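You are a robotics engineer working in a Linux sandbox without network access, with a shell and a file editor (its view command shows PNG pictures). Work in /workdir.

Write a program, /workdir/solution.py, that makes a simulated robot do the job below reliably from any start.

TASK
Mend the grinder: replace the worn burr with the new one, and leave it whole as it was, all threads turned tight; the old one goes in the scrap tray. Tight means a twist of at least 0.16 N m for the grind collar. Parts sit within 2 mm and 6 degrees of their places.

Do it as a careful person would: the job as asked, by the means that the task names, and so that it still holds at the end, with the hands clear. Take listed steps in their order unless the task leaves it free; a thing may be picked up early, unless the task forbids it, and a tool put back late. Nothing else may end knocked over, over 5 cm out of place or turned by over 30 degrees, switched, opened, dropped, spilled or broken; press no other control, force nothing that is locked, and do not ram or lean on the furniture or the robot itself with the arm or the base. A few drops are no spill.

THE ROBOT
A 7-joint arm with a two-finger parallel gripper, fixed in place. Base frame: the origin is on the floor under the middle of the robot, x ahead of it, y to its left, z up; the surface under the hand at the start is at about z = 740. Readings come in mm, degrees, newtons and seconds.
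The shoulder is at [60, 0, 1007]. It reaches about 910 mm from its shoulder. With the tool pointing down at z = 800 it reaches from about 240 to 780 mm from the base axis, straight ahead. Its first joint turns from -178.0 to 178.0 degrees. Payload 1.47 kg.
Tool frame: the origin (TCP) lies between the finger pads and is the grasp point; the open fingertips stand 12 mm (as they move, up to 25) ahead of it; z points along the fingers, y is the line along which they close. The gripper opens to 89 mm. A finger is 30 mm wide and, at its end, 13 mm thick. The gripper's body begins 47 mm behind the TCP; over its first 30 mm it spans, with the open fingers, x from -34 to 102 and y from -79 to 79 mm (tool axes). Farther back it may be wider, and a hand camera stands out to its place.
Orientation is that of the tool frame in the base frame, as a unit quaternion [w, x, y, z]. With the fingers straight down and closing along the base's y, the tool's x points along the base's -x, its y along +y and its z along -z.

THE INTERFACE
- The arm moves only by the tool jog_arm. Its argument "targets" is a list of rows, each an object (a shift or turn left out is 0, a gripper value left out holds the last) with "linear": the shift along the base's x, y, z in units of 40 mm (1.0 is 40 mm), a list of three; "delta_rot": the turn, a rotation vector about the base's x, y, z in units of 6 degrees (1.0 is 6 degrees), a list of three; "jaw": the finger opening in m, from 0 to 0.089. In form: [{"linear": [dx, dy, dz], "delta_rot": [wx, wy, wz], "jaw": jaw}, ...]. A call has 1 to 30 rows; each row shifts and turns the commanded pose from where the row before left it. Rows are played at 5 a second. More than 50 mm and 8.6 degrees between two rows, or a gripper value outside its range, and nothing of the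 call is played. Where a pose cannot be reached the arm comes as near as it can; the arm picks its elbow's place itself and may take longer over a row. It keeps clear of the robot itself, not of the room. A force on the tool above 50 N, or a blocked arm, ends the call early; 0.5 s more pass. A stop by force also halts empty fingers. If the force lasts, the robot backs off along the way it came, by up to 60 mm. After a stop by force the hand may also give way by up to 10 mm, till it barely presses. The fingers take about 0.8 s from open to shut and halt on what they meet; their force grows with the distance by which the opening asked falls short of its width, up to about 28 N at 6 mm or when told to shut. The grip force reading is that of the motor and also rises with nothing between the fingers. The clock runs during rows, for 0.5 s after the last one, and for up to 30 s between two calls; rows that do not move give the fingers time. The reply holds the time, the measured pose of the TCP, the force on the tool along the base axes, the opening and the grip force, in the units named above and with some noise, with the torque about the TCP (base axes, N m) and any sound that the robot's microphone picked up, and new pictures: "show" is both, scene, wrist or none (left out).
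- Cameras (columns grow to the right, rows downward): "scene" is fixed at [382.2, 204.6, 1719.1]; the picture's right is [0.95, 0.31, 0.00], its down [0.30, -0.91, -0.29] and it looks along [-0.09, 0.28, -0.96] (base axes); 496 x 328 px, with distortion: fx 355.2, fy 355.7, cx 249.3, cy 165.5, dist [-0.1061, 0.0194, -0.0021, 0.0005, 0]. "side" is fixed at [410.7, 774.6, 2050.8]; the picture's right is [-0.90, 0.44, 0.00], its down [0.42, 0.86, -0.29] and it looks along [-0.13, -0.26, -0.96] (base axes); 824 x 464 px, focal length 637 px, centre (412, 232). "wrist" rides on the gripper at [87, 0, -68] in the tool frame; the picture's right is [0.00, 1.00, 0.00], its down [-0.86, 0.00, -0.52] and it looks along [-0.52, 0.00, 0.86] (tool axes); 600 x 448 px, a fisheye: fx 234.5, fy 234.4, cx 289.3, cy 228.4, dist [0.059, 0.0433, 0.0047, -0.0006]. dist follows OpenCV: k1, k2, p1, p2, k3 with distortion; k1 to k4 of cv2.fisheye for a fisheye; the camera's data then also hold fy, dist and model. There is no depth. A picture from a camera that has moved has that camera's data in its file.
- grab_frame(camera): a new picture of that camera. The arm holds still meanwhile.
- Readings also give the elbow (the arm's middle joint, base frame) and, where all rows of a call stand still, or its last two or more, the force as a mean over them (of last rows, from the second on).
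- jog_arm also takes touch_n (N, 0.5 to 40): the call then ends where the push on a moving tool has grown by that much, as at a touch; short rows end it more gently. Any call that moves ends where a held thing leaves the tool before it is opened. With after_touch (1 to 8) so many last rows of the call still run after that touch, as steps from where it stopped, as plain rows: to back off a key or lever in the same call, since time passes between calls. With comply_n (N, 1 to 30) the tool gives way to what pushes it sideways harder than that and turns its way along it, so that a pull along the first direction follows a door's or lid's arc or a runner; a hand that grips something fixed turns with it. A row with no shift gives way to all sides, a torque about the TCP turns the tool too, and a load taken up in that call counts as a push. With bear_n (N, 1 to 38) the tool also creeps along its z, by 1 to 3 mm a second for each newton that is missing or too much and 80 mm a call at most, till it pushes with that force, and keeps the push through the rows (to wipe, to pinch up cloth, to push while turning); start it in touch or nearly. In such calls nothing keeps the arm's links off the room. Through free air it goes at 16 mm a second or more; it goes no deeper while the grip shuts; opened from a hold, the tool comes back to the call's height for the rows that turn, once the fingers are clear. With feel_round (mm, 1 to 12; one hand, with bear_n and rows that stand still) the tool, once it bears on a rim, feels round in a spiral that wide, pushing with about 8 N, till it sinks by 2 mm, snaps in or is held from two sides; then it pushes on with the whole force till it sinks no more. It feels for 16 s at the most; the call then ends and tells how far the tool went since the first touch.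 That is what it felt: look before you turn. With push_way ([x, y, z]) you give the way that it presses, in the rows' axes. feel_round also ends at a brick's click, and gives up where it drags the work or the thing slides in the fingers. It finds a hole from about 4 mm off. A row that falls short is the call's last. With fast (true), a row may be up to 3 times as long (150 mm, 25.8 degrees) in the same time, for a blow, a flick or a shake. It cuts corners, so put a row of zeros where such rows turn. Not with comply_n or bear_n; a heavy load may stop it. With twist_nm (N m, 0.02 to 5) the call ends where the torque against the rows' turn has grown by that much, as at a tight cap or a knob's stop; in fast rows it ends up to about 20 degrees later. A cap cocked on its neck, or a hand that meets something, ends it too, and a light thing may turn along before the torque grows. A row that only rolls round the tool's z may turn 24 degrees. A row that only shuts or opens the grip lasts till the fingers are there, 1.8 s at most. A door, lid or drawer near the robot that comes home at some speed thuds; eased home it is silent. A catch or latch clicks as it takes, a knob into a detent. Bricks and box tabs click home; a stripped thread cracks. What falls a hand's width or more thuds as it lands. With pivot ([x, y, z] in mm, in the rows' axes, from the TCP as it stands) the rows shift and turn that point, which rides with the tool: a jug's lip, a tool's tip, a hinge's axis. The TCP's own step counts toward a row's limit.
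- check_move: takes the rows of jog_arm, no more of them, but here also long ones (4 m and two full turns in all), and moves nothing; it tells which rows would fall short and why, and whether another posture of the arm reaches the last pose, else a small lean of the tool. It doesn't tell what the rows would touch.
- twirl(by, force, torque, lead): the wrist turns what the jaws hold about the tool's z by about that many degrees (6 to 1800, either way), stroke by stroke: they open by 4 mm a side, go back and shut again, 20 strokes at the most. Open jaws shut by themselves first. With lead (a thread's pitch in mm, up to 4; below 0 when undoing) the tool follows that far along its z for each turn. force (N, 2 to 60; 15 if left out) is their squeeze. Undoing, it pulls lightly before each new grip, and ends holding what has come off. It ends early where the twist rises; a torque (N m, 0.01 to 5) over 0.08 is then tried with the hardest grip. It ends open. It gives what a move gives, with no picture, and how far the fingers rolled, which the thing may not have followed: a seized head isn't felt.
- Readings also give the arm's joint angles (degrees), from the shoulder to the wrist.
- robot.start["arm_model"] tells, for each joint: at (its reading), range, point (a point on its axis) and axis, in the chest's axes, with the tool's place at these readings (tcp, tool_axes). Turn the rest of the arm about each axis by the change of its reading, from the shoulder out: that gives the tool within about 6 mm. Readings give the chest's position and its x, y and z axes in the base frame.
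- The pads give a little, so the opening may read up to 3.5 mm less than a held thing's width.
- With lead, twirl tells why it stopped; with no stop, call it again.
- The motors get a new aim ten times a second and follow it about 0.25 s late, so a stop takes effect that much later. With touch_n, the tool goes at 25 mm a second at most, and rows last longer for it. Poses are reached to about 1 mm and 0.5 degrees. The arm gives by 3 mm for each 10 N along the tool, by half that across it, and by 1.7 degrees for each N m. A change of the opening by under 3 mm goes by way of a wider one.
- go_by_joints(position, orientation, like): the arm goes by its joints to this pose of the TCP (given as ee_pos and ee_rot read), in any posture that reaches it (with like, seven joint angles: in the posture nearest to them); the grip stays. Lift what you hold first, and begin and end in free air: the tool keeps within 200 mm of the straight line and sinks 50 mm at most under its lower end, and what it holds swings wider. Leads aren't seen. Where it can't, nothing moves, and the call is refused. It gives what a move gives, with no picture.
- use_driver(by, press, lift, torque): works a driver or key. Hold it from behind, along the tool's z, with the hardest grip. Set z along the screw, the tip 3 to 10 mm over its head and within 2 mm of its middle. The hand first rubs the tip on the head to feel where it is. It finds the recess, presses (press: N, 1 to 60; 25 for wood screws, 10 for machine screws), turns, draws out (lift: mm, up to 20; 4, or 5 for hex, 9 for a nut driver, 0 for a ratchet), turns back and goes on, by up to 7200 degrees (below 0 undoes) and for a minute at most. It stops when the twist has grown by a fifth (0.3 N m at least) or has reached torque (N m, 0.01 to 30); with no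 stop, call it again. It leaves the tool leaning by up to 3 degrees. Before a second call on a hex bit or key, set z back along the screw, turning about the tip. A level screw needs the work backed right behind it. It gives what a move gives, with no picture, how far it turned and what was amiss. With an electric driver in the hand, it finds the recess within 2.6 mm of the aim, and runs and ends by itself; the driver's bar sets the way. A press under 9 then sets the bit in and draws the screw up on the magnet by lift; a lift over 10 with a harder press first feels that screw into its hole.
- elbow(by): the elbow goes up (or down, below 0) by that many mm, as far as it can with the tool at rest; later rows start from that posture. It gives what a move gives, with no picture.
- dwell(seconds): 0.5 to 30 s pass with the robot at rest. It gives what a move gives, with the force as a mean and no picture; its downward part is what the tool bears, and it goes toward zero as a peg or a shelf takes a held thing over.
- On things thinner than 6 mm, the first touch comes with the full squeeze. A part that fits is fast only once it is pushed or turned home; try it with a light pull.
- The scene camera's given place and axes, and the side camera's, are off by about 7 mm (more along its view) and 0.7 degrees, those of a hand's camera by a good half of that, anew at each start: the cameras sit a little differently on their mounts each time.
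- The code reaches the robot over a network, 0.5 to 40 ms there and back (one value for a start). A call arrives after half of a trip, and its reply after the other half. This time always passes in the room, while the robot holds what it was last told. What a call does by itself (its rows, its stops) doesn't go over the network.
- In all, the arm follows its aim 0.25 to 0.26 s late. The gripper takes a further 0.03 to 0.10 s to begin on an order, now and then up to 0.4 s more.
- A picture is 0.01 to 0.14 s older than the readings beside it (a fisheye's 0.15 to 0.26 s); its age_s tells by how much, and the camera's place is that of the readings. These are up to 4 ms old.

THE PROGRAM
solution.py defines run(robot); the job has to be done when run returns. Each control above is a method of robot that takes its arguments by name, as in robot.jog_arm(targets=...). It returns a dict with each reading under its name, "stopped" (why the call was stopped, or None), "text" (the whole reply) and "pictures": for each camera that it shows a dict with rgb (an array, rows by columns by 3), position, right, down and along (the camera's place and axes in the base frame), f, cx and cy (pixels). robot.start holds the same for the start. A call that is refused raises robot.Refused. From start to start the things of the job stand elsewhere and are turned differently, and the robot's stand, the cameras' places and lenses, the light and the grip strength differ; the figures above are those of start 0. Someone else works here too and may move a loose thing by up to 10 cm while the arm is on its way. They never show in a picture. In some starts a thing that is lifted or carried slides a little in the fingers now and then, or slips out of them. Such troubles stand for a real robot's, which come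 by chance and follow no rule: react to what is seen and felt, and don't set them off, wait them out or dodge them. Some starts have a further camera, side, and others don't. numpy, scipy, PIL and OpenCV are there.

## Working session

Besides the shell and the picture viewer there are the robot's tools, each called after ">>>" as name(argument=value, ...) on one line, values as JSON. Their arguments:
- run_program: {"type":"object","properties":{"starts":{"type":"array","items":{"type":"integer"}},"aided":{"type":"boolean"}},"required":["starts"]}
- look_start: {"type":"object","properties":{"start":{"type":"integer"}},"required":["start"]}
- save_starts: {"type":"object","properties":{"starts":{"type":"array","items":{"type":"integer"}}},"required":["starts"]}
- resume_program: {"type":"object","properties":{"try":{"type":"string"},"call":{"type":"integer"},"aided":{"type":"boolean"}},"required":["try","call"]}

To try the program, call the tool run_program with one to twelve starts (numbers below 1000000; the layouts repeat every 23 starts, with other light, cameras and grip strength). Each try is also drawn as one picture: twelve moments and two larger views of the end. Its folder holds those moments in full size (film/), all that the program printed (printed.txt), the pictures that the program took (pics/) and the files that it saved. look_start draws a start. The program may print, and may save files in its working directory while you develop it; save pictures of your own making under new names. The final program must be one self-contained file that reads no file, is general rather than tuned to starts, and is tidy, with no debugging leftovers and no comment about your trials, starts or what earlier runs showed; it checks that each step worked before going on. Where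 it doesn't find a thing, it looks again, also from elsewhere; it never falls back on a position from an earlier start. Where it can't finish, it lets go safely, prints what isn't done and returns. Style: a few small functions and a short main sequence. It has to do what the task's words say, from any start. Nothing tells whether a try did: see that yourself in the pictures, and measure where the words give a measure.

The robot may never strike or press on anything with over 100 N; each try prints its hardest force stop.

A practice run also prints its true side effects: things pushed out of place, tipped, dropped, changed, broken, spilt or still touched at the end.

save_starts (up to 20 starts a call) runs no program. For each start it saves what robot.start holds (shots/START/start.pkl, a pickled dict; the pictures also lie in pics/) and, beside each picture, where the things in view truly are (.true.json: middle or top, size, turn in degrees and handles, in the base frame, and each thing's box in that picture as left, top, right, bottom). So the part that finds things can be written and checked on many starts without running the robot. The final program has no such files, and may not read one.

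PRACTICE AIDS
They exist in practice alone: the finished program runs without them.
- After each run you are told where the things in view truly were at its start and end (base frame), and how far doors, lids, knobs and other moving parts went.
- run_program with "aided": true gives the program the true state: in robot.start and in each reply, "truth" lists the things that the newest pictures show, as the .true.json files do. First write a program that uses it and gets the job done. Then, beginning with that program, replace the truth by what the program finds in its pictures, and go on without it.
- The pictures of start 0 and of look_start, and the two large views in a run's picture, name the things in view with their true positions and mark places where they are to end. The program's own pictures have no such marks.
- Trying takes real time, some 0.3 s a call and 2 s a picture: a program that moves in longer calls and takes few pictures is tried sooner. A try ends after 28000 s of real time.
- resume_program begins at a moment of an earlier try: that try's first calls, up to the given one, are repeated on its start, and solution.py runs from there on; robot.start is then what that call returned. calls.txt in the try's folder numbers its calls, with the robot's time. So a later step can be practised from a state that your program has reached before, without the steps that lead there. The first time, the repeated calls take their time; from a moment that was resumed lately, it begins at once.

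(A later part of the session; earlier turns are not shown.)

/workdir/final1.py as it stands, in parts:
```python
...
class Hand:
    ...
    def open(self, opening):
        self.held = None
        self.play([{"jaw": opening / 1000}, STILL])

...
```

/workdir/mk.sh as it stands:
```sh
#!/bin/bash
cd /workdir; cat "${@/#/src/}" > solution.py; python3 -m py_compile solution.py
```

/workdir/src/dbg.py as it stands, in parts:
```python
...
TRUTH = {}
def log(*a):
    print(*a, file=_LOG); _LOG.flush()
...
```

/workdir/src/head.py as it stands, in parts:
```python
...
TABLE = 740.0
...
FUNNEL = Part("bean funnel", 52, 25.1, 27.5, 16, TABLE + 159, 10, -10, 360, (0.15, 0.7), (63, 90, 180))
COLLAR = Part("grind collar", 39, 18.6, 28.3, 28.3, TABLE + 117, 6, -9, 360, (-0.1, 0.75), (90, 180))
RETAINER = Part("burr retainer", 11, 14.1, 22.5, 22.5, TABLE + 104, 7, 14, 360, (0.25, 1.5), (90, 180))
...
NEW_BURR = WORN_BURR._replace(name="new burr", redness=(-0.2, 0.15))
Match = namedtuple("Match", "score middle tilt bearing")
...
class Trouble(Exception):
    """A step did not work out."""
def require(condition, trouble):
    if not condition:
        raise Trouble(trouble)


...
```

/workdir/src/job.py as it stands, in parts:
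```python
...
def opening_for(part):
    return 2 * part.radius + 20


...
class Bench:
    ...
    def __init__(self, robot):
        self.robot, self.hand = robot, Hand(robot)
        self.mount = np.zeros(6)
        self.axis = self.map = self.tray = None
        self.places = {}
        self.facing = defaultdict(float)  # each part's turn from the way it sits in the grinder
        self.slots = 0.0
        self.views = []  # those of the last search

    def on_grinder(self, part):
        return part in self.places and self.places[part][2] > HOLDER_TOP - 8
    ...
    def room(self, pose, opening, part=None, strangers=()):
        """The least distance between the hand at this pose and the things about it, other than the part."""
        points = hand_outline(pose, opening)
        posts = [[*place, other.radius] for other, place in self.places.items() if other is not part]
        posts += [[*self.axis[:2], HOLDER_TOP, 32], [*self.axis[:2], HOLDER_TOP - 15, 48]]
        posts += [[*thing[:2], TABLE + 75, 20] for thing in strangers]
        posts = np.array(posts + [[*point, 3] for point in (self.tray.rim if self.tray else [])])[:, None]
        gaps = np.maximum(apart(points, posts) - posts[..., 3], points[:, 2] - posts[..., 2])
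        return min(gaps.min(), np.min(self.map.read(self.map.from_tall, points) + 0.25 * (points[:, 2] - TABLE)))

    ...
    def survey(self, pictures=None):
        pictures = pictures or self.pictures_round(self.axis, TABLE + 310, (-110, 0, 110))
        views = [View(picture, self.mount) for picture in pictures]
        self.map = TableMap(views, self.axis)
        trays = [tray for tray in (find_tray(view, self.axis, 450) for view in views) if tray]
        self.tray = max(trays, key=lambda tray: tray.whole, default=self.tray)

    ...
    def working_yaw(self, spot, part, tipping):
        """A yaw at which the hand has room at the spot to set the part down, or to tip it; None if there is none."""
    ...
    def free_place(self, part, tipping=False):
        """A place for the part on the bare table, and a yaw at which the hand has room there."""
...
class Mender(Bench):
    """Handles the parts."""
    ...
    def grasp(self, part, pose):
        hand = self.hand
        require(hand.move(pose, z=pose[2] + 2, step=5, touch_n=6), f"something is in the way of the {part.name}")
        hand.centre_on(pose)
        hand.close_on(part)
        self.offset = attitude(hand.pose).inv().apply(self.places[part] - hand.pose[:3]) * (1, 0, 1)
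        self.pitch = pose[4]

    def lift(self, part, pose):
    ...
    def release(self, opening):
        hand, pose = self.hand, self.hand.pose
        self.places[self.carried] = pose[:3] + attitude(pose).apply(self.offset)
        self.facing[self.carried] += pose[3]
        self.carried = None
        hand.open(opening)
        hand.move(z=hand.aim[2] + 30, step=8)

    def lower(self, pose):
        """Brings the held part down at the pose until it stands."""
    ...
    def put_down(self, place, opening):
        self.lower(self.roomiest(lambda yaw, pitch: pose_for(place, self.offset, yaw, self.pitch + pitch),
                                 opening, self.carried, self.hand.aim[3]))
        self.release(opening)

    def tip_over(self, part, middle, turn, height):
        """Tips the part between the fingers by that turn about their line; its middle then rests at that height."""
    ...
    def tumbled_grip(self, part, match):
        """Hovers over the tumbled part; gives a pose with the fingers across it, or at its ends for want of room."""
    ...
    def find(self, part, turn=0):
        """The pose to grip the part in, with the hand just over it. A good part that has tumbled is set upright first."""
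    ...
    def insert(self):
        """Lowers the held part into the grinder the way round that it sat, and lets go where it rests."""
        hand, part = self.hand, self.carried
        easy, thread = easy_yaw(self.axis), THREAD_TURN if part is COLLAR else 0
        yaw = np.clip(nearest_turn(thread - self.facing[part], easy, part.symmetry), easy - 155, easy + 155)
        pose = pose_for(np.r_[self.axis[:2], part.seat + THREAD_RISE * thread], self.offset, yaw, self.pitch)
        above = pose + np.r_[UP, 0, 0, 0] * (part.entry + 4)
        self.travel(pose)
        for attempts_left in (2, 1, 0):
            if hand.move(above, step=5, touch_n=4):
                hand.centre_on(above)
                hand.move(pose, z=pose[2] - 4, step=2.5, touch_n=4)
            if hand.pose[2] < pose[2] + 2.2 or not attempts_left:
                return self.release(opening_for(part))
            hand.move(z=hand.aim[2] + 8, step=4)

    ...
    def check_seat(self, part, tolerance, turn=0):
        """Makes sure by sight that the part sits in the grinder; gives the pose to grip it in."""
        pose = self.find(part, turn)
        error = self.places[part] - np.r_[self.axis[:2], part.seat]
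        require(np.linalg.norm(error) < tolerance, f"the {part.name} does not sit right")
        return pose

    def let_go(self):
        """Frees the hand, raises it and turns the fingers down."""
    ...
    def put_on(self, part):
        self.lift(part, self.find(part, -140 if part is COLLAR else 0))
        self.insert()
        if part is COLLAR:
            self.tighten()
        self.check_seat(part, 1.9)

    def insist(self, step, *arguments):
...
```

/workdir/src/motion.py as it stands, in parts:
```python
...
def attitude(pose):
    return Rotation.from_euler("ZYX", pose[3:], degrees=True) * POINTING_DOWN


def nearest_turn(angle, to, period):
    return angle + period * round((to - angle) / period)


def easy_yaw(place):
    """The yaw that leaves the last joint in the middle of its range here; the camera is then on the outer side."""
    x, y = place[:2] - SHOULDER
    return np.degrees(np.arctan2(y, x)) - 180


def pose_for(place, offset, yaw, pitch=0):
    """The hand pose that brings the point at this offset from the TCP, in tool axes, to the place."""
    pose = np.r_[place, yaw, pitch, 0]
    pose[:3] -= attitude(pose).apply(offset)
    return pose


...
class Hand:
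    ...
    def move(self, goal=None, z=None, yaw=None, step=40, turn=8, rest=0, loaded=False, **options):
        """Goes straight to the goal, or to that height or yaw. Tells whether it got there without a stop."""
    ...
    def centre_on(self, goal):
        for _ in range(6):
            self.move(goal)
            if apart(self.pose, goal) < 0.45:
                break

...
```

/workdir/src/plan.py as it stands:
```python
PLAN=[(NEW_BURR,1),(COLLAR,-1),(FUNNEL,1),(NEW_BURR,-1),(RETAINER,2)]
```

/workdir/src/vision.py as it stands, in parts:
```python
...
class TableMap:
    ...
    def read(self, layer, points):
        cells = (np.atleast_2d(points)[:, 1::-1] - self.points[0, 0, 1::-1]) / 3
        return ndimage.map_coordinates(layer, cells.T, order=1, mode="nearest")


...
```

>>> run_program(starts=[100,101,102,103,104,105,106,107,108,109,110,111])

```text
start 100: the program ran to its end; ended at 571 s after 528 calls; force stops 0; side effects: none; picture: runs/031_start100/film.png
truly, at the start (base frame, mm): new burr middle [371.0, 290.0, 752.0], turned 36.0 degrees; bean funnel middle [220.0, 430.0, 873.0], turned 0.0 degrees; grind collar middle [220.0, 430.0, 837.0], turned 0.0 degrees; worn burr middle [220.0, 430.0, 828.0], turned 0.0 degrees; scrap tray top [436.0, 497.0, 744.0], turned 7.0 degrees; grinder leaflet middle [259.0, 699.0, 873.0], turned -7.0 degrees; scrap tray middle [436.0, 497.0, 754.0], turned 7.0 degrees
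truly, at the end (base frame, mm): new burr middle [220.0, 431.0, 828.0], turned 0.0 degrees; burr retainer middle [219.0, 430.0, 838.0], turned 1.0 degrees; bean funnel middle [220.0, 430.0, 873.0], turned 0.0 degrees; grind collar middle [220.0, 430.0, 838.0], turned -3.0 degrees; worn burr middle [437.0, 497.0, 756.0], turned 44.0 degrees; scrap tray top [436.0, 497.0, 744.0], turned 7.0 degrees; grinder leaflet middle [259.0, 699.0, 873.0], turned -7.0 degrees; scrap tray middle [436.0, 497.0, 754.0], turned 7.0 degrees
The grinder is mended.

start 101: the program ran to its end; ended at 581 s after 531 calls; force stops 0; side effects: none; picture: runs/031_start101/film.png
truly, at the start (base frame, mm): new burr middle [401.0, 510.0, 752.0], turned -11.0 degrees; bean funnel middle [170.0, 530.0, 873.0], turned 0.0 degrees; grind collar middle [170.0, 530.0, 837.0], turned 0.0 degrees; worn burr middle [170.0, 530.0, 828.0], turned 0.0 degrees; scrap tray top [295.0, 689.0, 744.0], turned 18.0 degrees
truly, at the end (base frame, mm): new burr middle [171.0, 531.0, 828.0], turned 1.0 degrees; burr retainer middle [171.0, 531.0, 838.0], turned 7.0 degrees; bean funnel middle [170.0, 530.0, 873.0], turned 5.0 degrees; grind collar middle [170.0, 530.0, 838.0], turned 2.0 degrees; worn burr middle [295.0, 689.0, 756.0], turned 26.0 degrees; scrap tray top [295.0, 689.0, 744.0], turned 18.0 degrees; scrap tray middle [295.0, 689.0, 754.0], turned 18.0 degrees; grinder leaflet middle [211.0, 900.0, 873.0], turned 3.0 degrees
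The grinder is mended.

start 102: the program ran to its end; ended at 526 s after 451 calls; force stops 0; side effects: none; picture: runs/031_start102/film.png
truly, at the start (base frame, mm): new burr middle [74.0, 591.0, 752.0], turned 105.0 degrees; bean funnel middle [170.0, 530.0, 873.0], turned 0.0 degrees; grind collar middle [170.0, 530.0, 837.0], turned 0.0 degrees; worn burr middle [170.0, 530.0, 828.0], turned 0.0 degrees; scrap tray top [324.0, 593.0, 744.0], turned -109.0 degrees
truly, at the end (base frame, mm): new burr middle [170.0, 531.0, 828.0], turned 0.0 degrees; burr retainer middle [170.0, 530.0, 838.0], turned 0.0 degrees; bean funnel middle [171.0, 531.0, 873.0], turned 0.0 degrees; grind collar middle [170.0, 530.0, 838.0], turned 1.0 degrees; worn burr middle [323.0, 594.0, 756.0], turned -72.0 degrees; scrap tray top [324.0, 593.0, 744.0], turned -109.0 degrees; scrap tray middle [324.0, 593.0, 754.0], turned -109.0 degrees; grinder leaflet middle [102.0, 803.0, 873.0], turned 5.0 degrees
The grinder is mended.

start 103: the program ran to its end; ended at 531 s after 460 calls; force stops 0; side effects: none; picture: runs/031_start103/film.png
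truly, at the start (base frame, mm): new burr middle [225.0, 383.0, 752.0], turned 51.0 degrees; bean funnel middle [120.0, 480.0, 873.0], turned 0.0 degrees; grind collar middle [120.0, 480.0, 837.0], turned 0.0 degrees; worn burr middle [120.0, 480.0, 828.0], turned 0.0 degrees; scrap tray top [295.0, 570.0, 744.0], turned 156.0 degrees; scrap tray middle [295.0, 570.0, 754.0], turned 156.0 degrees
truly, at the end (base frame, mm): new burr middle [120.0, 481.0, 828.0], turned 0.0 degrees; burr retainer middle [120.0, 480.0, 838.0], turned 0.0 degrees; bean funnel middle [121.0, 480.0, 873.0], turned 0.0 degrees; grind collar middle [120.0, 480.0, 838.0], turned -1.0 degrees; worn burr middle [296.0, 571.0, 756.0], turned -15.0 degrees; scrap tray top [295.0, 570.0, 744.0], turned 156.0 degrees; scrap tray middle [295.0, 570.0, 754.0], turned 156.0 degrees; grinder leaflet middle [207.0, 808.0, 873.0], turned -3.0 degrees
The grinder is mended.

start 104: the program ran to its end; ended at 540 s after 460 calls; force stops 0; side effects: none; picture: runs/031_start104/film.png
truly, at the start (base frame, mm): new burr middle [302.0, 376.0, 752.0], turned 118.0 degrees; bean funnel middle [170.0, 480.0, 873.0], turned 0.0 degrees; grind collar middle [170.0, 480.0, 837.0], turned 0.0 degrees; worn burr middle [170.0, 480.0, 828.0], turned 0.0 degrees; scrap tray top [368.0, 534.0, 744.0], turned -5.0 degrees
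truly, at the end (base frame, mm): new burr middle [170.0, 481.0, 828.0], turned -180.0 degrees; burr retainer middle [170.0, 481.0, 838.0], turned 0.0 degrees; bean funnel middle [170.0, 480.0, 873.0], turned 0.0 degrees; grind collar middle [170.0, 480.0, 838.0], turned 2.0 degrees; worn burr middle [369.0, 535.0, 756.0], turned -17.0 degrees; scrap tray top [368.0, 534.0, 744.0], turned -5.0 degrees; scrap tray middle [368.0, 534.0, 754.0], turned -5.0 degrees; grinder leaflet middle [163.0, 805.0, 873.0], turned -1.0 degrees
The grinder is mended.

start 105: the program ran to its end; ended at 539 s after 440 calls; force stops 0; side effects: none; picture: runs/031_start105/film.png
truly, at the start (base frame, mm): new burr middle [274.0, 521.0, 752.0], turned -167.0 degrees; bean funnel middle [220.0, 630.0, 873.0], turned 0.0 degrees; grind collar middle [220.0, 630.0, 837.0], turned 0.0 degrees; worn burr middle [220.0, 630.0, 828.0], turned 0.0 degrees; scrap tray top [402.0, 619.0, 744.0], turned 120.0 degrees
truly, at the end (base frame, mm): new burr middle [220.0, 630.0, 828.0], turned 0.0 degrees; burr retainer middle [220.0, 630.0, 838.0], turned 0.0 degrees; bean funnel middle [220.0, 631.0, 873.0], turned 0.0 degrees; grind collar middle [220.0, 630.0, 838.0], turned 3.0 degrees; worn burr middle [403.0, 618.0, 756.0], turned -14.0 degrees; scrap tray top [402.0, 619.0, 744.0], turned 120.0 degrees; grinder leaflet middle [309.0, 870.0, 873.0], turned -17.0 degrees; scrap tray middle [402.0, 619.0, 754.0], turned 120.0 degrees
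The grinder is mended.

start 106: the program ran to its end; ended at 520 s after 454 calls; force stops 0; side effects: none; picture: runs/031_start106/film.png
truly, at the start (base frame, mm): new burr middle [3.0, 528.0, 752.0], turned -110.0 degrees; burr retainer middle [120.0, 530.0, 838.0], turned 0.0 degrees; bean funnel middle [120.0, 530.0, 873.0], turned 0.0 degrees; grind collar middle [120.0, 530.0, 837.0], turned 0.0 degrees; worn burr middle [120.0, 530.0, 828.0], turned 0.0 degrees; scrap tray top [359.0, 568.0, 744.0], turned 15.0 degrees; scrap tray middle [359.0, 568.0, 754.0], turned 15.0 degrees; pump barrel middle [642.0, 580.0, 825.0], turned 0.0 degrees
truly, at the end (base frame, mm): new burr middle [120.0, 530.0, 828.0], turned 180.0 degrees; bean funnel middle [120.0, 530.0, 873.0], turned 0.0 degrees; grind collar middle [120.0, 530.0, 838.0], turned 2.0 degrees; worn burr middle [360.0, 568.0, 756.0], turned -7.0 degrees; scrap tray top [359.0, 568.0, 744.0], turned 15.0 degrees; scrap tray middle [359.0, 568.0, 754.0], turned 15.0 degrees; grinder leaflet middle [106.0, 868.0, 873.0], turned -3.0 degrees
The grinder is mended.

start 107: the program ran to its end; ended at 584 s after 533 calls; force stops 0; side effects: none; picture: runs/031_start107/film.png
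truly, at the start (base frame, mm): new burr middle [400.0, 575.0, 752.0], turned -135.0 degrees; bean funnel middle [70.0, 530.0, 873.0], turned 0.0 degrees; grind collar middle [70.0, 530.0, 837.0], turned 0.0 degrees; worn burr middle [70.0, 530.0, 828.0], turned 0.0 degrees; scrap tray top [249.0, 558.0, 744.0], turned 28.0 degrees
truly, at the end (base frame, mm): new burr middle [70.0, 531.0, 828.0], turned 179.0 degrees; burr retainer middle [70.0, 531.0, 838.0], turned -1.0 degrees; bean funnel middle [71.0, 530.0, 873.0], turned 1.0 degrees; grind collar middle [70.0, 530.0, 838.0], turned 3.0 degrees; worn burr middle [248.0, 557.0, 756.0], turned -3.0 degrees; scrap tray top [249.0, 558.0, 744.0], turned 28.0 degrees; scrap tray middle [249.0, 558.0, 754.0], turned 28.0 degrees; grinder leaflet middle [110.0, 899.0, 873.0], turned 2.0 degrees
The grinder is mended.

start 108: the program ran to its end; ended at 544 s after 481 calls; force stops 0; side effects: none; picture: runs/031_start108/film.png
truly, at the start (base frame, mm): new burr middle [250.0, 311.0, 752.0], turned 53.0 degrees; burr retainer middle [170.0, 430.0, 838.0], turned 0.0 degrees; bean funnel middle [170.0, 430.0, 873.0], turned 0.0 degrees; grind collar middle [170.0, 430.0, 837.0], turned 0.0 degrees; worn burr middle [170.0, 430.0, 828.0], turned 0.0 degrees; scrap tray top [337.0, 510.0, 744.0], turned -18.0 degrees; scrap tray middle [337.0, 510.0, 754.0], turned -18.0 degrees
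truly, at the end (base frame, mm): new burr middle [171.0, 430.0, 828.0], turned 0.0 degrees; burr retainer middle [172.0, 430.0, 838.0], turned 0.0 degrees; bean funnel middle [171.0, 430.0, 873.0], turned 0.0 degrees; grind collar middle [170.0, 430.0, 838.0], turned 5.0 degrees; worn burr middle [337.0, 509.0, 756.0], turned -14.0 degrees; scrap tray top [337.0, 510.0, 744.0], turned -18.0 degrees; scrap tray middle [337.0, 510.0, 754.0], turned -18.0 degrees; grinder leaflet middle [79.0, 736.0, 873.0], turned 3.0 degrees
The grinder is mended.

start 109: the program ran to its end; ended at 1070 s after 1020 calls; force stops 0; side effects: none; picture: runs/031_start109/film.png
truly, at the start (base frame, mm): new burr middle [84.0, 282.0, 752.0], turned -79.0 degrees; burr retainer middle [120.0, 430.0, 838.0], turned 0.0 degrees; bean funnel middle [120.0, 430.0, 873.0], turned 0.0 degrees; grind collar middle [120.0, 430.0, 837.0], turned 0.0 degrees; worn burr middle [120.0, 430.0, 828.0], turned 0.0 degrees; scrap tray top [283.0, 485.0, 744.0], turned -14.0 degrees; scrap tray middle [283.0, 485.0, 754.0], turned -14.0 degrees
truly, at the end (base frame, mm): new burr middle [120.0, 430.0, 828.0], turned 0.0 degrees; burr retainer middle [119.0, 431.0, 838.0], turned 0.0 degrees; bean funnel middle [-5.0, 431.0, 766.0], turned 75.0 degrees; grind collar middle [138.0, 588.0, 759.0], turned 180.0 degrees; worn burr middle [282.0, 484.0, 756.0], turned -19.0 degrees; scrap tray top [283.0, 485.0, 744.0], turned -14.0 degrees; grinder leaflet middle [185.0, 790.0, 873.0], turned 2.0 degrees; scrap tray middle [283.0, 485.0, 754.0], turned -14.0 degrees
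Stopped: something is in the way of the grind collar. Not done: put on the grind collar, put on the bean funnel.

start 110: the program ran to its end; ended at 538 s after 498 calls; force stops 0; side effects: none; picture: runs/031_start110/film.png
truly, at the start (base frame, mm): new burr middle [396.0, 640.0, 752.0], turned -17.0 degrees; bean funnel middle [220.0, 580.0, 873.0], turned 0.0 degrees; grind collar middle [220.0, 580.0, 837.0], turned 0.0 degrees; worn burr middle [220.0, 580.0, 828.0], turned 0.0 degrees; scrap tray top [250.0, 462.0, 744.0], turned -83.0 degrees; scrap tray middle [250.0, 462.0, 754.0], turned -83.0 degrees
truly, at the end (base frame, mm): new burr middle [221.0, 581.0, 828.0], turned 0.0 degrees; burr retainer middle [220.0, 580.0, 838.0], turned 0.0 degrees; bean funnel middle [220.0, 579.0, 873.0], turned 0.0 degrees; grind collar middle [220.0, 580.0, 838.0], turned 0.0 degrees; worn burr middle [251.0, 461.0, 756.0], turned -66.0 degrees; scrap tray top [250.0, 462.0, 744.0], turned -83.0 degrees; scrap tray middle [250.0, 462.0, 754.0], turned -83.0 degrees; grinder leaflet middle [334.0, 882.0, 873.0], turned 17.0 degrees
The grinder is mended.

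start 111: the program ran to its end; ended at 640 s after 572 calls; force stops 0; side effects: none; picture: runs/031_start111/film.png
truly, at the start (base frame, mm): new burr middle [364.0, 418.0, 752.0], turned 13.0 degrees; bean funnel middle [220.0, 480.0, 873.0], turned 0.0 degrees; grind collar middle [220.0, 480.0, 837.0], turned 0.0 degrees; worn burr middle [220.0, 480.0, 828.0], turned 0.0 degrees; scrap tray top [390.0, 646.0, 744.0], turned -10.0 degrees
truly, at the end (base frame, mm): new burr middle [221.0, 480.0, 828.0], turned 1.0 degrees; burr retainer middle [220.0, 480.0, 838.0], turned 0.0 degrees; bean funnel middle [221.0, 479.0, 873.0], turned 0.0 degrees; grind collar middle [220.0, 480.0, 838.0], turned 2.0 degrees; worn burr middle [390.0, 648.0, 756.0], turned -7.0 degrees; scrap tray top [390.0, 646.0, 744.0], turned -10.0 degrees; scrap tray middle [390.0, 646.0, 754.0], turned -10.0 degrees; grinder leaflet middle [247.0, 838.0, 873.0], turned -1.0 degrees
The grinder is mended.
```

View /workdir/runs/031_start109/film.png

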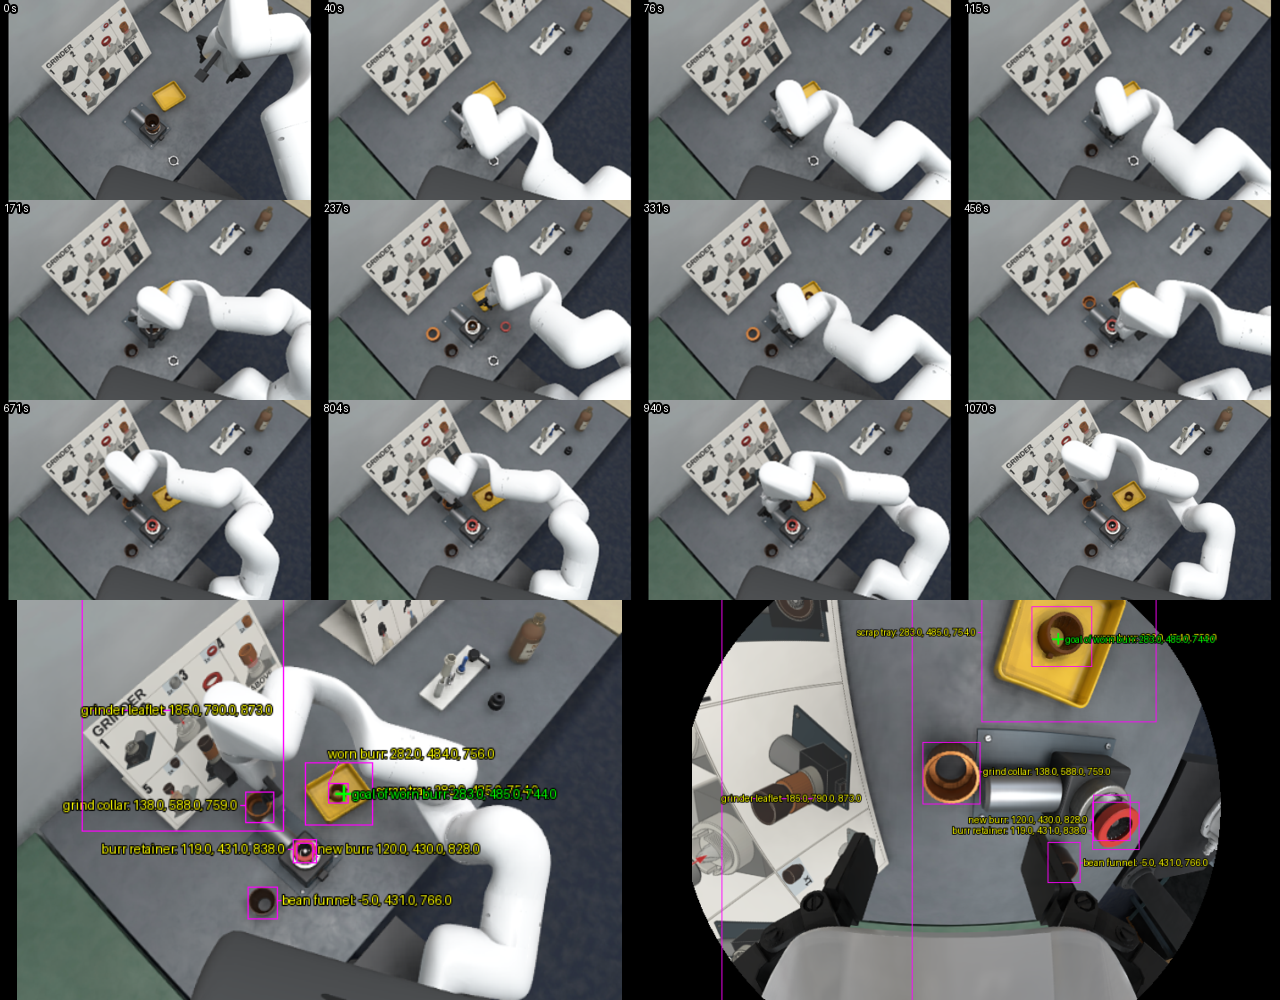

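```bash
cd /workdir; ls runs/031_start109; head -5 runs/031_start109/calls.txt; grep -v -E "s (jog_arm|grab_frame|check_move)$" runs/031_start109/calls.txt | cut -c1-140 | tail -50; ls runs/031_start109/pics | tail -3; cat runs/031_start109/pics/$(ls runs/031_start109/pics | grep json | tail -1)
```

```text
calls.txt
film
film.png
pics
printed.txt
solution.py
1 0.7 s check_move
2 3.8 s jog_arm
3 4.7 s jog_arm
4 4.8 s grab_frame
5 4.9 s check_move
995_wrist.png
999_wrist.json
999_wrist.png
{"position": [197.4, 430.9, 962.8], "right": [0.954, -0.2997, -0.0026], "down": [-0.2553, -0.8173, 0.5167], "along": [-0.1571, -0.4922, -0.8562], "f": 234.5, "cx": 289.3, "cy": 228.4, "fy": 234.4, "dist": [0.059, 0.0433, 0.0047, -0.0006], "model": "fisheye", "age_s": 0.206}
```

```bash
cd /workdir; cat > t30.py <<'EOF'
import glob,re,sys,numpy as np
np.set_printoptions(suppress=True,precision=1,linewidth=200)
R={}; Y={}
for d in sorted(sum([glob.glob(f'runs/{b}_*') for b in sys.argv[1:]],[])):
    ax=None; put=False; last={}; first={}; rel={}; lj=None
    for l in open(d+'/log.txt'):
        if l.startswith('== mount'): ax=np.array(eval(l[9:]))[6:8]; tax=(ax/10).round()*10
        if l.startswith('>> put_on'): put=True
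        if l.startswith('#') and 'jog_arm' in l: lj=l
        if l.startswith('>> release') and put: rel[l.split(None,2)[2].strip()]=np.array(eval(re.search(r'p=(\[.*?\])',lj)[1]))[:2]-tax
        g=re.match(r"== found (\w+ \w+) \[(.*?)\] err \(array\(\[(.*?)\]\), 'yaw', (\S+), .*facing (\S+) pose \[\s*(\S+)",l)
        if g:
            p=np.array(g[2].split(),float)
            if put and p[2]>830: last[g[1]]=(p[:2]-tax,p[:2]-ax,rel.get(g[1]))
            if not put and p[2]>830: first[g[1]]=float(g[6])
            if not put and p[2]<830 and g[1] in first: Y.setdefault(g[1],[]).append((first.pop(g[1]),(float(g[4])-float(g[5])+180)%360-180))
    for k,v in last.items(): R.setdefault(k,[]).append(np.r_[v])
for k,v in R.items():
    v=np.array(v); print(k,len(v),'mean',v[:,:2].mean(0),'sd',v[:,:2].std(0),'|true|',np.sort(np.hypot(*v[:,:2].T))[-10:],'|seen|',np.sort(np.hypot(*v[:,2:4].T))[-10:], 'release mean',v[:,4:].mean(0),'sd',v[:,4:].std(0),'corr',np.corrcoef(v[:,:2].ravel(),v[:,4:].ravel())[0,1].round(2))
for k,v in Y.items():
    print(k,sorted({(round(a),round(b)) for a,b in v}))
EOF
python3 t30.py 021 025 026 027 028
```

```text
new burr 48 mean [0.3 0.3] sd [0.6 0.5] |true| [1.1 1.1 1.1 1.1 1.2 1.2 1.3 1.3 1.4 1.9] |seen| [1.  1.  1.  1.1 1.1 1.1 1.1 1.2 1.3 1.9] release mean [0.2 0.2] sd [0.6 0.8] corr 0.45
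burr retainer 48 mean [0.2 0.4] sd [0.5 0.6] |true| [1.2 1.2 1.2 1.3 1.3 1.3 1.4 1.5 1.5 1.6] |seen| [1.1 1.1 1.3 1.3 1.3 1.3 1.3 1.3 1.4 1.6] release mean [0.1 0.2] sd [0.6 0.9] corr 0.67
grind collar 47 mean [ 0.2 -0.1] sd [0.2 0.2] |true| [0.3 0.4 0.4 0.4 0.4 0.4 0.5 0.5 0.6 1.4] |seen| [0.3 0.3 0.3 0.3 0.4 0.4 0.4 0.5 0.5 1.4] release mean [ 0.1 -0.1] sd [0.2 0.4] corr 0.14
bean funnel 47 mean [0.2 0.3] sd [0.5 0.4] |true| [0.9 0.9 0.9 1.  1.  1.  1.1 1.1 1.1 1.1] |seen| [0.8 0.9 0.9 0.9 0.9 1.  1.  1.  1.  1.1] release mean [0.2 0.2] sd [0.4 0.5] corr 0.56
bean funnel [(-116, -2), (-116, 0), (-114, -1), (-114, 0), (-110, 0), (-110, 1), (-108, 0), (-108, 1), (-107, 0), (-106, 0), (-104, 0), (-103, 0), (-103, 6), (-102, 0), (-102, 1), (-102, 6), (-102, 7), (-98, 0), (-97, -1), (-97, 0), (-96, -4), (-96, 0), (-91, -1)]
grind collar [(-256, 1), (-256, 2), (-254, 1), (-254, 5), (-251, -1), (-250, -9), (-250, -2), (-250, -1), (-250, 0), (-250, 1), (-248, 0), (-248, 44), (-247, 1), (-247, 2), (-246, 0), (-244, 0), (-244, 1), (-244, 2), (-243, -1), (-243, 1), (-242, -1), (-242, 0), (-242, 1), (-242, 2), (-238, 2), (-237, 1), (-237, 2), (-236, 1), (-236, 2), (-231, 0)]
burr retainer [(-116, -1), (-116, 0), (-114, -1), (-114, 0), (-111, 0), (-110, 0), (-110, 1), (-110, 2), (-108, 0), (-107, 0), (-105, 0), (-104, 0), (-104, 2), (-104, 6), (-103, 0), (-102, 0), (-102, 1), (-102, 7), (-98, 0), (-97, -10), (-97, -6), (-97, 0), (-96, -1), (-96, 0), (-91, 0)]
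worn burr [(-110, -24)]
```

```bash
cd /workdir; cp src/job.py src/job3.py; python3 - <<'EOF'
p='src/job.py'; s=open(p).read()
def rep(a,b):
    global s
    assert s.count(a)==1,(a,s.count(a)); s=s.replace(a,b)
rep("""        self.views = []  # those of the last search
""","""        self.views = []  # those of the last search
        self.bumps = []  # where the fingertips were when they met something on the way to a part
""")
rep("""        posts = np.array(posts + [[*point, 3] for point in (self.tray.rim if self.tray else [])])[:, None]
""","""        posts += [[*point, 3] for point in (self.tray.rim if self.tray else [])]
        posts = np.array(posts + [[*point, 15] for point in self.bumps])[:, None]
""")
rep("""        require(hand.move(pose, z=pose[2] + 2, step=5, touch_n=6), f"something is in the way of the {part.name}")
""","""        if not hand.move(pose, z=pose[2] + 2, step=5, touch_n=6):
            tips = [(0, side * (hand.reply["width"] / 2 + 6), 12) for side in (-1, 1)]
            self.bumps += list(hand.pose[:3] + attitude(hand.pose).apply(tips))
            raise Trouble(f"something is in the way of the {part.name}")
""")
rep("""            if hand.pose[2] < pose[2] + 2.2 or not attempts_left:
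                return""","""            if hand.pose[2] < pose[2] + 2.2 or not attempts_left:
                hand.centre_on(np.r_[pose[:2], hand.pose[2] + 0.5, pose[3:]])
                return""")
rep("self.check_seat(part, 1.9)","self.check_seat(part, 1.6)")
open(p,'w').write(s)
EOF
cat > src/x5.py <<'EOF'

def run(robot):
    """puts tumbled parts in awkward places, then lets the program recover them"""
    np.set_printoptions(suppress=True, precision=1)
    m = Mender(robot); h = m.hand
    m.insist(m.find_grinder); m.insist(m.find, NEW_BURR)
    for p in (FUNNEL, COLLAR, RETAINER): m.insist(m.take_off, p)
    m.insist(m.scrap_worn_burr); m.insist(m.find_slots)
    def state(part):
        robot.grab_frame(camera='scene'); robot.grab_frame(camera='wrist'); t = TRUTH[part.name]; return t['centre'], t['tilt']
    for part, quarters, rel, fyaw in PLAN:
        try:
            m.survey(); place = m.places[part]; yaw = m.working_yaw(place, part, True)
            if yaw is None: place, yaw = m.free_place(part, True)
            pose = m.find(part)
            if quarters:
                m.lift(part, pose); m.lower(pose_for(place, m.offset, yaw, m.pitch)); m.carried, m.places[part] = None, place
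                hs = [part.height / 2, part.radius, part.height / 2]
                for k in range(abs(quarters)):
                    m.tip_over(part, np.r_[place[:2], TABLE + hs[k]], 90 * np.sign(quarters), hs[k + 1])
                m.let_go(); c, tilt = state(part); m.places[part] = np.r_[c[:2], TABLE + part.height]
                pose = m.tumbled_grip(part, Match(1, np.array(c, float), tilt, yaw))
            old = m.places[part]; m.lift(part, pose)
            goal = np.r_[m.axis[:2] + rel, old[2]]
            m.lower(pose_for(goal, m.offset, nearest_turn(fyaw, easy_yaw(goal), 180), m.pitch)); m.release(h.reply['width'] + 8)
            m.places[part] = old
            m.let_go(); h.move(z=950); a = state(part); n = robot.n; log('TIPPED', part.name, a)
            m.insist(lambda: m.lift(part, m.find(part)))
            m.put_down(m.free_place(part)[0], opening_for(part)); m.insist(m.find, part); h.move(z=950)
            print(part.name, quarters, n, a, '->', robot.n, state(part))
        except Trouble as t:
            print('trouble', part.name, t); m.let_go()
EOF
echo 'PLAN=[(COLLAR,2,(18,158),90),(RETAINER,0,(54,90),0),(NEW_BURR,0,(-50,85),0),(RETAINER,2,(-60,5),0)]' > src/plan.py; ./mk.sh head.py vision.py motion.py job.py x5.py plan.py ins.py dbg.py
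```

```text
(no output)
```

>>> run_program(starts=[109,92], aided=true)

```text
start 109: the program ran to its end; ended at 713 s after 613 calls; force stops 0; side effects: none; picture: runs/032_start109/film.png
truly, at the start (base frame, mm): new burr middle [84.0, 282.0, 752.0], turned -79.0 degrees; burr retainer middle [120.0, 430.0, 838.0], turned 0.0 degrees; bean funnel middle [120.0, 430.0, 873.0], turned 0.0 degrees; grind collar middle [120.0, 430.0, 837.0], turned 0.0 degrees; worn burr middle [120.0, 430.0, 828.0], turned 0.0 degrees; scrap tray top [283.0, 485.0, 744.0], turned -14.0 degrees; scrap tray middle [283.0, 485.0, 754.0], turned -14.0 degrees
truly, at the end (base frame, mm): 
trouble grind collar the fingers missed the grind collar
burr retainer 0 356 ([228.0, 340.0, 745.0], 0) -> 418 ([228.0, 340.0, 745.0], 0)
new burr 0 465 ([84.0, 282.0, 752.0], 0) -> 541 ([84.0, 282.0, 752.0], 0)
trouble burr retainer the fingers missed the burr retainer

start 92: the program ran to its end; ended at 834 s after 724 calls; force stops 0; side effects: none; picture: runs/032_start92/film.png
truly, at the start (base frame, mm): new burr middle [371.0, 433.0, 752.0], turned -114.0 degrees; bean funnel middle [220.0, 530.0, 873.0], turned 0.0 degrees; grind collar middle [220.0, 530.0, 837.0], turned 0.0 degrees; worn burr middle [220.0, 530.0, 828.0], turned 0.0 degrees; scrap tray top [375.0, 561.0, 744.0], turned 26.0 degrees
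truly, at the end (base frame, mm): 
trouble grind collar something is under the grind collar
burr retainer 0 382 ([4.0, 622.0, 745.0], 0) -> 485 ([4.0, 622.0, 745.0], 0)
new burr 0 532 ([371.0, 433.0, 752.0], 0) -> 654 ([371.0, 433.0, 752.0], 0)
trouble burr retainer the fingers missed the burr retainer
```

```bash
cd /workdir; for s in 109 92; do echo --- $s; awk '/^#/{c=substr($1,2)+0} c>235 && /^(== tumbled|!!|TIPPED|== found|>> (tip|set_up|lift|surv))/{print c, $0}' runs/032_start$s/log.txt | cut -c1-170; done; tail -3 runs/032_start109/truth.jsonl | cut -c1-200; tail -5 runs/032_start109/log.txt | cut -c1-200
```

```text
--- 109
242 >> survey  
270 == found grind collar [-24.2 537.9 779. ] err (array([-0.2, -0.1,  0. ]), 'yaw', 56.0, 'tilt', 0, 'call', 270) facing 1135.0 pose [-42.9   0. ]
270 >> lift grind collar 
279 >> tip_over grind collar 
286 >> tip_over grind collar 
304 >> lift grind collar 
307 !! TROUBLE in lift grind collar : the fingers missed the grind collar
310 >> survey  
338 == found burr retainer [227.9 340.  751. ] err (array([-0.1, -0. ,  0. ]), 'yaw', 6.0, 'tilt', 0, 'call', 263) facing 15.3 pose [-82.6   0. ]
338 >> lift burr retainer 
356 TIPPED burr retainer ([228.0, 340.0, 745.0], 0)
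360 >> survey  
387 == found burr retainer [175.2 520.  756.2] err (array([-52.8, 180. ,   5.2]), 'yaw', 6.0, 'tilt', 0, 'call', 263) facing -81.6 pose [-179.5  -16. ]
387 >> lift burr retainer 
417 == found burr retainer [226.3 340.6 751. ] err (array([-1.7,  0.6,  0. ]), 'yaw', 6.0, 'tilt', 0, 'call', 263) facing -78.8 pose [-191.8    0. ]
420 >> survey  
448 == found new burr [ 83.8 282.  764. ] err (array([-0.2, -0. ,  0. ]), 'yaw', -79.0, 'tilt', 0, 'call', 270) facing -79.1 pose [-192.    0.]
448 >> lift new burr 
465 TIPPED new burr ([84.0, 282.0, 752.0], 0)
469 >> survey  
496 == found new burr [ 70.8 515.6 768.8] err (array([-13.2, 233.6,   4.8]), 'yaw', -79.0, 'tilt', 0, 'call', 270) facing -67.4 pose [-60.3  -8. ]
496 >> lift new burr 
497 !! TROUBLE in lift new burr : something is in the way of the new burr
511 == found new burr [ 70.5 515.7 769.5] err (array([-13.5, 233.7,   5.5]), 'yaw', -79.0, 'tilt', 0, 'call', 270) facing -67.2 pose [-180.2    0. ]
511 >> lift new burr 
540 == found new burr [337.5 340.8 764. ] err (array([253.5,  58.8,   0. ]), 'yaw', -79.0, 'tilt', 0, 'call', 270) facing -16.6 pose [-114.6    0. ]
543 >> survey  
571 == found burr retainer [226.5 340.5 751. ] err (array([-1.5,  0.5,  0. ]), 'yaw', 6.0, 'tilt', 0, 'call', 263) facing -78.8 pose [-191.8    0. ]
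571 >> lift burr retainer 
581 >> tip_over burr retainer 
588 >> tip_over burr retainer 
606 >> lift burr retainer 
610 !! TROUBLE in lift burr retainer : the fingers missed the burr retainer
--- 92
249 >> survey  
277 == found grind collar [273.3 402.6 779. ] err (array([ 0.3, -0.4,  0. ]), 'yaw', 161.0, 'tilt', 0, 'call', 277) facing 880.0 pose [-21.8   8. ]
277 >> lift grind collar 
286 >> tip_over grind collar 
293 >> tip_over grind collar 
310 >> lift grind collar 
334 >> survey  
362 == found burr retainer [  4.  621.7 751. ] err (array([-0. , -0.3,  0. ]), 'yaw', 30.0, 'tilt', 0, 'call', 324) facing 29.9 pose [-61.9   0. ]
362 >> lift burr retainer 
382 TIPPED burr retainer ([4.0, 622.0, 745.0], 0)
386 >> survey  
425 == found burr retainer [273.7 619.6 756.2] err (array([269.7,  -2.4,   5.2]), 'yaw', 30.0, 'tilt', 0, 'call', 324) facing -88.1 pose [-89.9   0. ]
425 >> lift burr retainer 
426 !! TROUBLE in lift burr retainer : something is in the way of the burr retainer
440 == found burr retainer [273.8 619.5 755.8] err (array([269.8,  -2.5,   4.8]), 'yaw', 30.0, 'tilt', 0, 'call', 324) facing -88.1 pose [-149.9    0. ]
440 >> lift burr retainer 
441 !! TROUBLE in lift burr retainer : something is in the way of the burr retainer
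455 == found burr retainer [273.7 619.6 755.5] err (array([269.7,  -2.4,   4.5]), 'yaw', 30.0, 'tilt', 0, 'call', 324) facing -88.1 pose [-179.9    0. ]
455 >> lift burr retainer 
484 == found burr retainer [275.  402.7 751. ] err (array([ 271. , -219.3,    0. ]), 'yaw', 30.0, 'tilt', 0, 'call', 324) facing -115.7 pose [-222.5    0. ]
487 >> survey  
515 == found new burr [370.5 432.9 764. ] err (array([-0.5, -0.1,  0. ]), 'yaw', -114.0, 'tilt', 0, 'call', 324) facing 66.1 pose [-70.7   0. ]
515 >> lift new burr 
532 TIPPED new burr ([371.0, 433.0, 752.0], 0)
536 >> survey  
579 == found new burr [171.  615.  769.2] err (array([-200. ,  182. ,    5.2]), 'yaw', -114.0, 'tilt', 0, 'call', 324) facing -43.3 pose [-30.1   0. ]
579 >> lift new burr 
580 !! TROUBLE in lift new burr : something is in the way of the new burr
594 == found new burr [171.  615.1 769.5] err (array([-200. ,  182.1,    5.5]), 'yaw', -114.0, 'tilt', 0, 'call', 324) facing -43.5 pose [-150.3    0. ]
594 >> lift new burr 
595 !! TROUBLE in lift new burr : something is in the way of the new burr
609 == found new burr [171.  614.9 768.8] err (array([-200. ,  181.9,    4.8]), 'yaw', -114.0, 'tilt', 0, 'call', 324) facing -43.3 pose [-90.1   0. ]
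609 >> lift new burr 
610 !! TROUBLE in lift new burr : something is in the way of the new burr
624 == found new burr [171.1 615.1 769.8] err (array([-199.9,  182.1,    5.8]), 'yaw', -114.0, 'tilt', 0, 'call', 324) facing -43.5 pose [-165.3    0. ]
624 >> lift new burr 
653 == found new burr [382.1 422.6 764. ] err (array([ 11.1, -10.4,   0. ]), 'yaw', -114.0, 'tilt', 0, 'call', 324) facing 9.9 pose [-96.9   0. ]
656 >> survey  
684 == found burr retainer [274.9 402.8 751. ] err (array([ 270.9, -219.2,    0. ]), 'yaw', 30.0, 'tilt', 0, 'call', 324) facing -115.7 pose [-222.5    0. ]
684 >> lift burr retainer 
693 >> tip_over burr retainer 
700 >> tip_over burr retainer 
718 >> lift burr retainer 
721 !! TROUBLE in lift burr retainer : the fingers missed the burr retainer
{"call": 259, "pos": null, "rot": null, "width": null, "truth": [{"name": "new burr", "centre": [84.0, 282.0, 752.0], "size": [46.0, 37.0, 24.0], "yaw": -79.0, "tilt": 0, "foot_top_z": [740.0, 764.0]}
{"call": 263, "pos": null, "rot": null, "width": null, "truth": [{"name": "new burr", "centre": [84.0, 282.0, 752.0], "size": [46.0, 37.0, 24.0], "yaw": -79.0, "tilt": 0, "foot_top_z": [740.0, 764.0]}
{"call": 270, "pos": null, "rot": null, "width": null, "truth": [{"name": "new burr", "centre": [84.0, 282.0, 752.0], "size": [46.0, 37.0, 24.0], "yaw": -79.0, "tilt": 0, "foot_top_z": [740.0, 764.0]}
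>> let_go  
#611 jog_arm n=2  t=707.5 p=[228.1, 340.6, 765.2] a=[162.1, -0.1, 0.0] j7=103.2 F=[-0.21, -0.15, 0.14] T=[-0.02, 0.01, 0.0] w=11.9 
#612 jog_arm n=12 {'touch_n': 15} t=712.6 p=[226.8, 340.3, 881.1] a=[162.1, 0.3, -0.1] j7=63.6 F=[0.1, 0.5, -0.8] T=[0.01, 0.01, 0.02] w=11.9 
#613 jog_arm n=1  t=713.3 p=[226.9, 340.4, 881.0] a=[162.1, 0.3, -0.1] j7=63.6 F=[0.6, 0.5, -0.5] T=[0.03, 0.02, -0.01] w=11.9 
cpu 14.2
```

```bash
cd /workdir; awk '/^#/{c=substr($1,2)+0} c>=286 && c<=309' runs/032_start109/log.txt | cut -c1-220; cat runs/032_start109/printed.txt | head
```

```text
#286 jog_arm n=12 {'touch_n': 3} t=327.5 p=[-135.7, 456.2, 768.1] a=[-122.8, 64.9, -0.5] j7=155.0 F=[-0.3, 0.4, 0.7] T=[0.02, -0.03, -0.01] w=57.6 stopped in row 12: the force on the tool changed by as much 
>> tip_over grind collar 
#287 jog_arm n=2  t=328.6 p=[-136.7, 455.4, 767.9] a=[-122.7, 64.8, -0.3] j7=155.0 F=[0.29, -0.06, 0.19] T=[0.0, -0.03, 0.0] w=67.2 
#288 jog_arm n=15  t=332.3 p=[-128.1, 471.7, 777.4] a=[-122.5, -25.1, -0.3] j7=68.3 F=[0.1, -0.2, -1.0] T=[0.01, -0.03, 0.0] w=67.2 
#289 jog_arm n=3 {'touch_n': 4} t=333.4 p=[-128.7, 471.9, 768.5] a=[-122.5, -25.1, -0.2] j7=68.9 F=[0.0, 0.0, 0.0] T=[0.02, -0.02, 0.02] w=67.2 
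#290 jog_arm n=3  t=335.0 p=[-128.4, 471.7, 768.7] a=[-122.6, -25.2, 0.3] j7=69.0 F=[-0.1, -0.04, 0.17] T=[-0.05, 0.02, 0.02] w=57.2 
#291 jog_arm n=4  t=336.3 p=[-128.0, 471.0, 794.7] a=[-122.7, -25.2, 0.2] j7=68.8 F=[0.0, 0.1, -0.2] T=[-0.01, -0.02, 0.02] w=57.2 
#292 jog_arm n=16  t=340.0 p=[-132.0, 467.4, 792.5] a=[-123.3, 65.1, -0.7] j7=152.2 F=[-0.6, -0.1, 0.0] T=[0.02, 0.02, 0.02] w=57.2 
#293 jog_arm n=12 {'touch_n': 3} t=342.8 p=[-132.3, 466.9, 766.6] a=[-123.3, 65.0, -0.6] j7=154.4 F=[0.4, -0.4, 0.6] T=[-0.01, -0.03, -0.01] w=57.2 stopped in row 11: the force on the tool changed by as much 
>> let_go  
#294 jog_arm n=2  t=343.9 p=[-132.3, 466.9, 766.6] a=[-123.6, 64.9, -0.4] j7=154.4 F=[-0.04, 0.12, 0.21] T=[0.03, 0.02, 0.0] w=69.6 
#295 jog_arm n=12 {'touch_n': 15} t=349.3 p=[-131.8, 466.4, 879.8] a=[-122.9, 65.2, -0.1] j7=140.9 F=[-0.5, -0.7, -0.9] T=[-0.02, -0.01, 0.02] w=69.6 
#296 jog_arm n=9  t=351.8 p=[-132.1, 466.4, 880.1] a=[-123.0, 0.1, 0.3] j7=91.6 F=[-0.1, -0.1, -0.5] T=[-0.04, -0.01, 0.01] w=69.6 
#297 grab_frame n=0 {'camera': 'scene'}
#298 grab_frame n=0 {'camera': 'wrist'}
#299 check_move n=2 
#300 check_move n=3 
#301 jog_arm n=2  t=353.1 p=[-132.1, 466.5, 880.2] a=[-123.0, 0.1, 0.3] j7=91.6 F=[0.19, 0.08, -0.06] T=[0.01, 0.03, -0.04] w=76.6 
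#302 jog_arm n=5  t=354.6 p=[-23.9, 536.7, 879.3] a=[-122.4, -0.0, 0.3] j7=76.2 F=[1.0, -0.4, -0.1] T=[-0.04, -0.02, 0.02] w=76.6 
#303 jog_arm n=2  t=355.5 p=[-23.3, 538.6, 845.5] a=[-122.4, 0.0, 0.4] j7=77.6 F=[-0.8, 0.4, 0.3] T=[-0.01, 0.0, 0.0] w=76.6 
#304 jog_arm n=1 {'touch_n': 6} t=357.2 p=[-23.8, 537.5, 815.0] a=[-122.4, 0.1, 0.3] j7=78.5 F=[0.5, -0.9, 0.1] T=[-0.02, -0.02, -0.01] w=76.6 
>> lift grind collar 
#305 jog_arm n=9 {'touch_n': 6} t=359.6 p=[-24.3, 537.7, 771.7] a=[-122.4, 0.1, 0.3] j7=80.2 F=[-0.4, -0.5, 0.4] T=[0.03, -0.03, 0.04] w=76.6 
#306 jog_arm n=1  t=360.3 p=[-23.9, 537.8, 770.0] a=[-122.4, 0.1, 0.3] j7=80.3 F=[0.2, 1.0, -0.4] T=[0.0, -0.02, 0.0] w=76.6 
#307 jog_arm n=3  t=362.2 p=[-24.0, 537.7, 770.0] a=[-122.9, 0.1, 0.3] j7=80.7 F=[0.05, -0.09, 0.15] T=[-0.02, 0.01, 0.02] w=0.0 
!! TROUBLE in lift grind collar : the fingers missed the grind collar
>> let_go  
#308 jog_arm n=2  t=363.4 p=[-24.0, 537.7, 770.0] a=[-122.9, 0.1, 0.3] j7=80.7 F=[0.01, 0.18, -0.09] T=[-0.02, 0.0, -0.01] w=11.9 
#309 jog_arm n=11 {'touch_n': 15} t=368.3 p=[-24.2, 538.4, 879.7] a=[-122.9, 0.1, 0.3] j7=76.9 F=[0.3, 0.7, -1.4] T=[0.01, 0.0, 0.01] w=11.9 
trouble grind collar the fingers missed the grind collar
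burr retainer 0 356 ([228.0, 340.0, 745.0], 0) -> 418 ([228.0, 340.0, 745.0], 0)
new burr 0 465 ([84.0, 282.0, 752.0], 0) -> 541 ([84.0, 282.0, 752.0], 0)
trouble burr retainer the fingers missed the burr retainer
```

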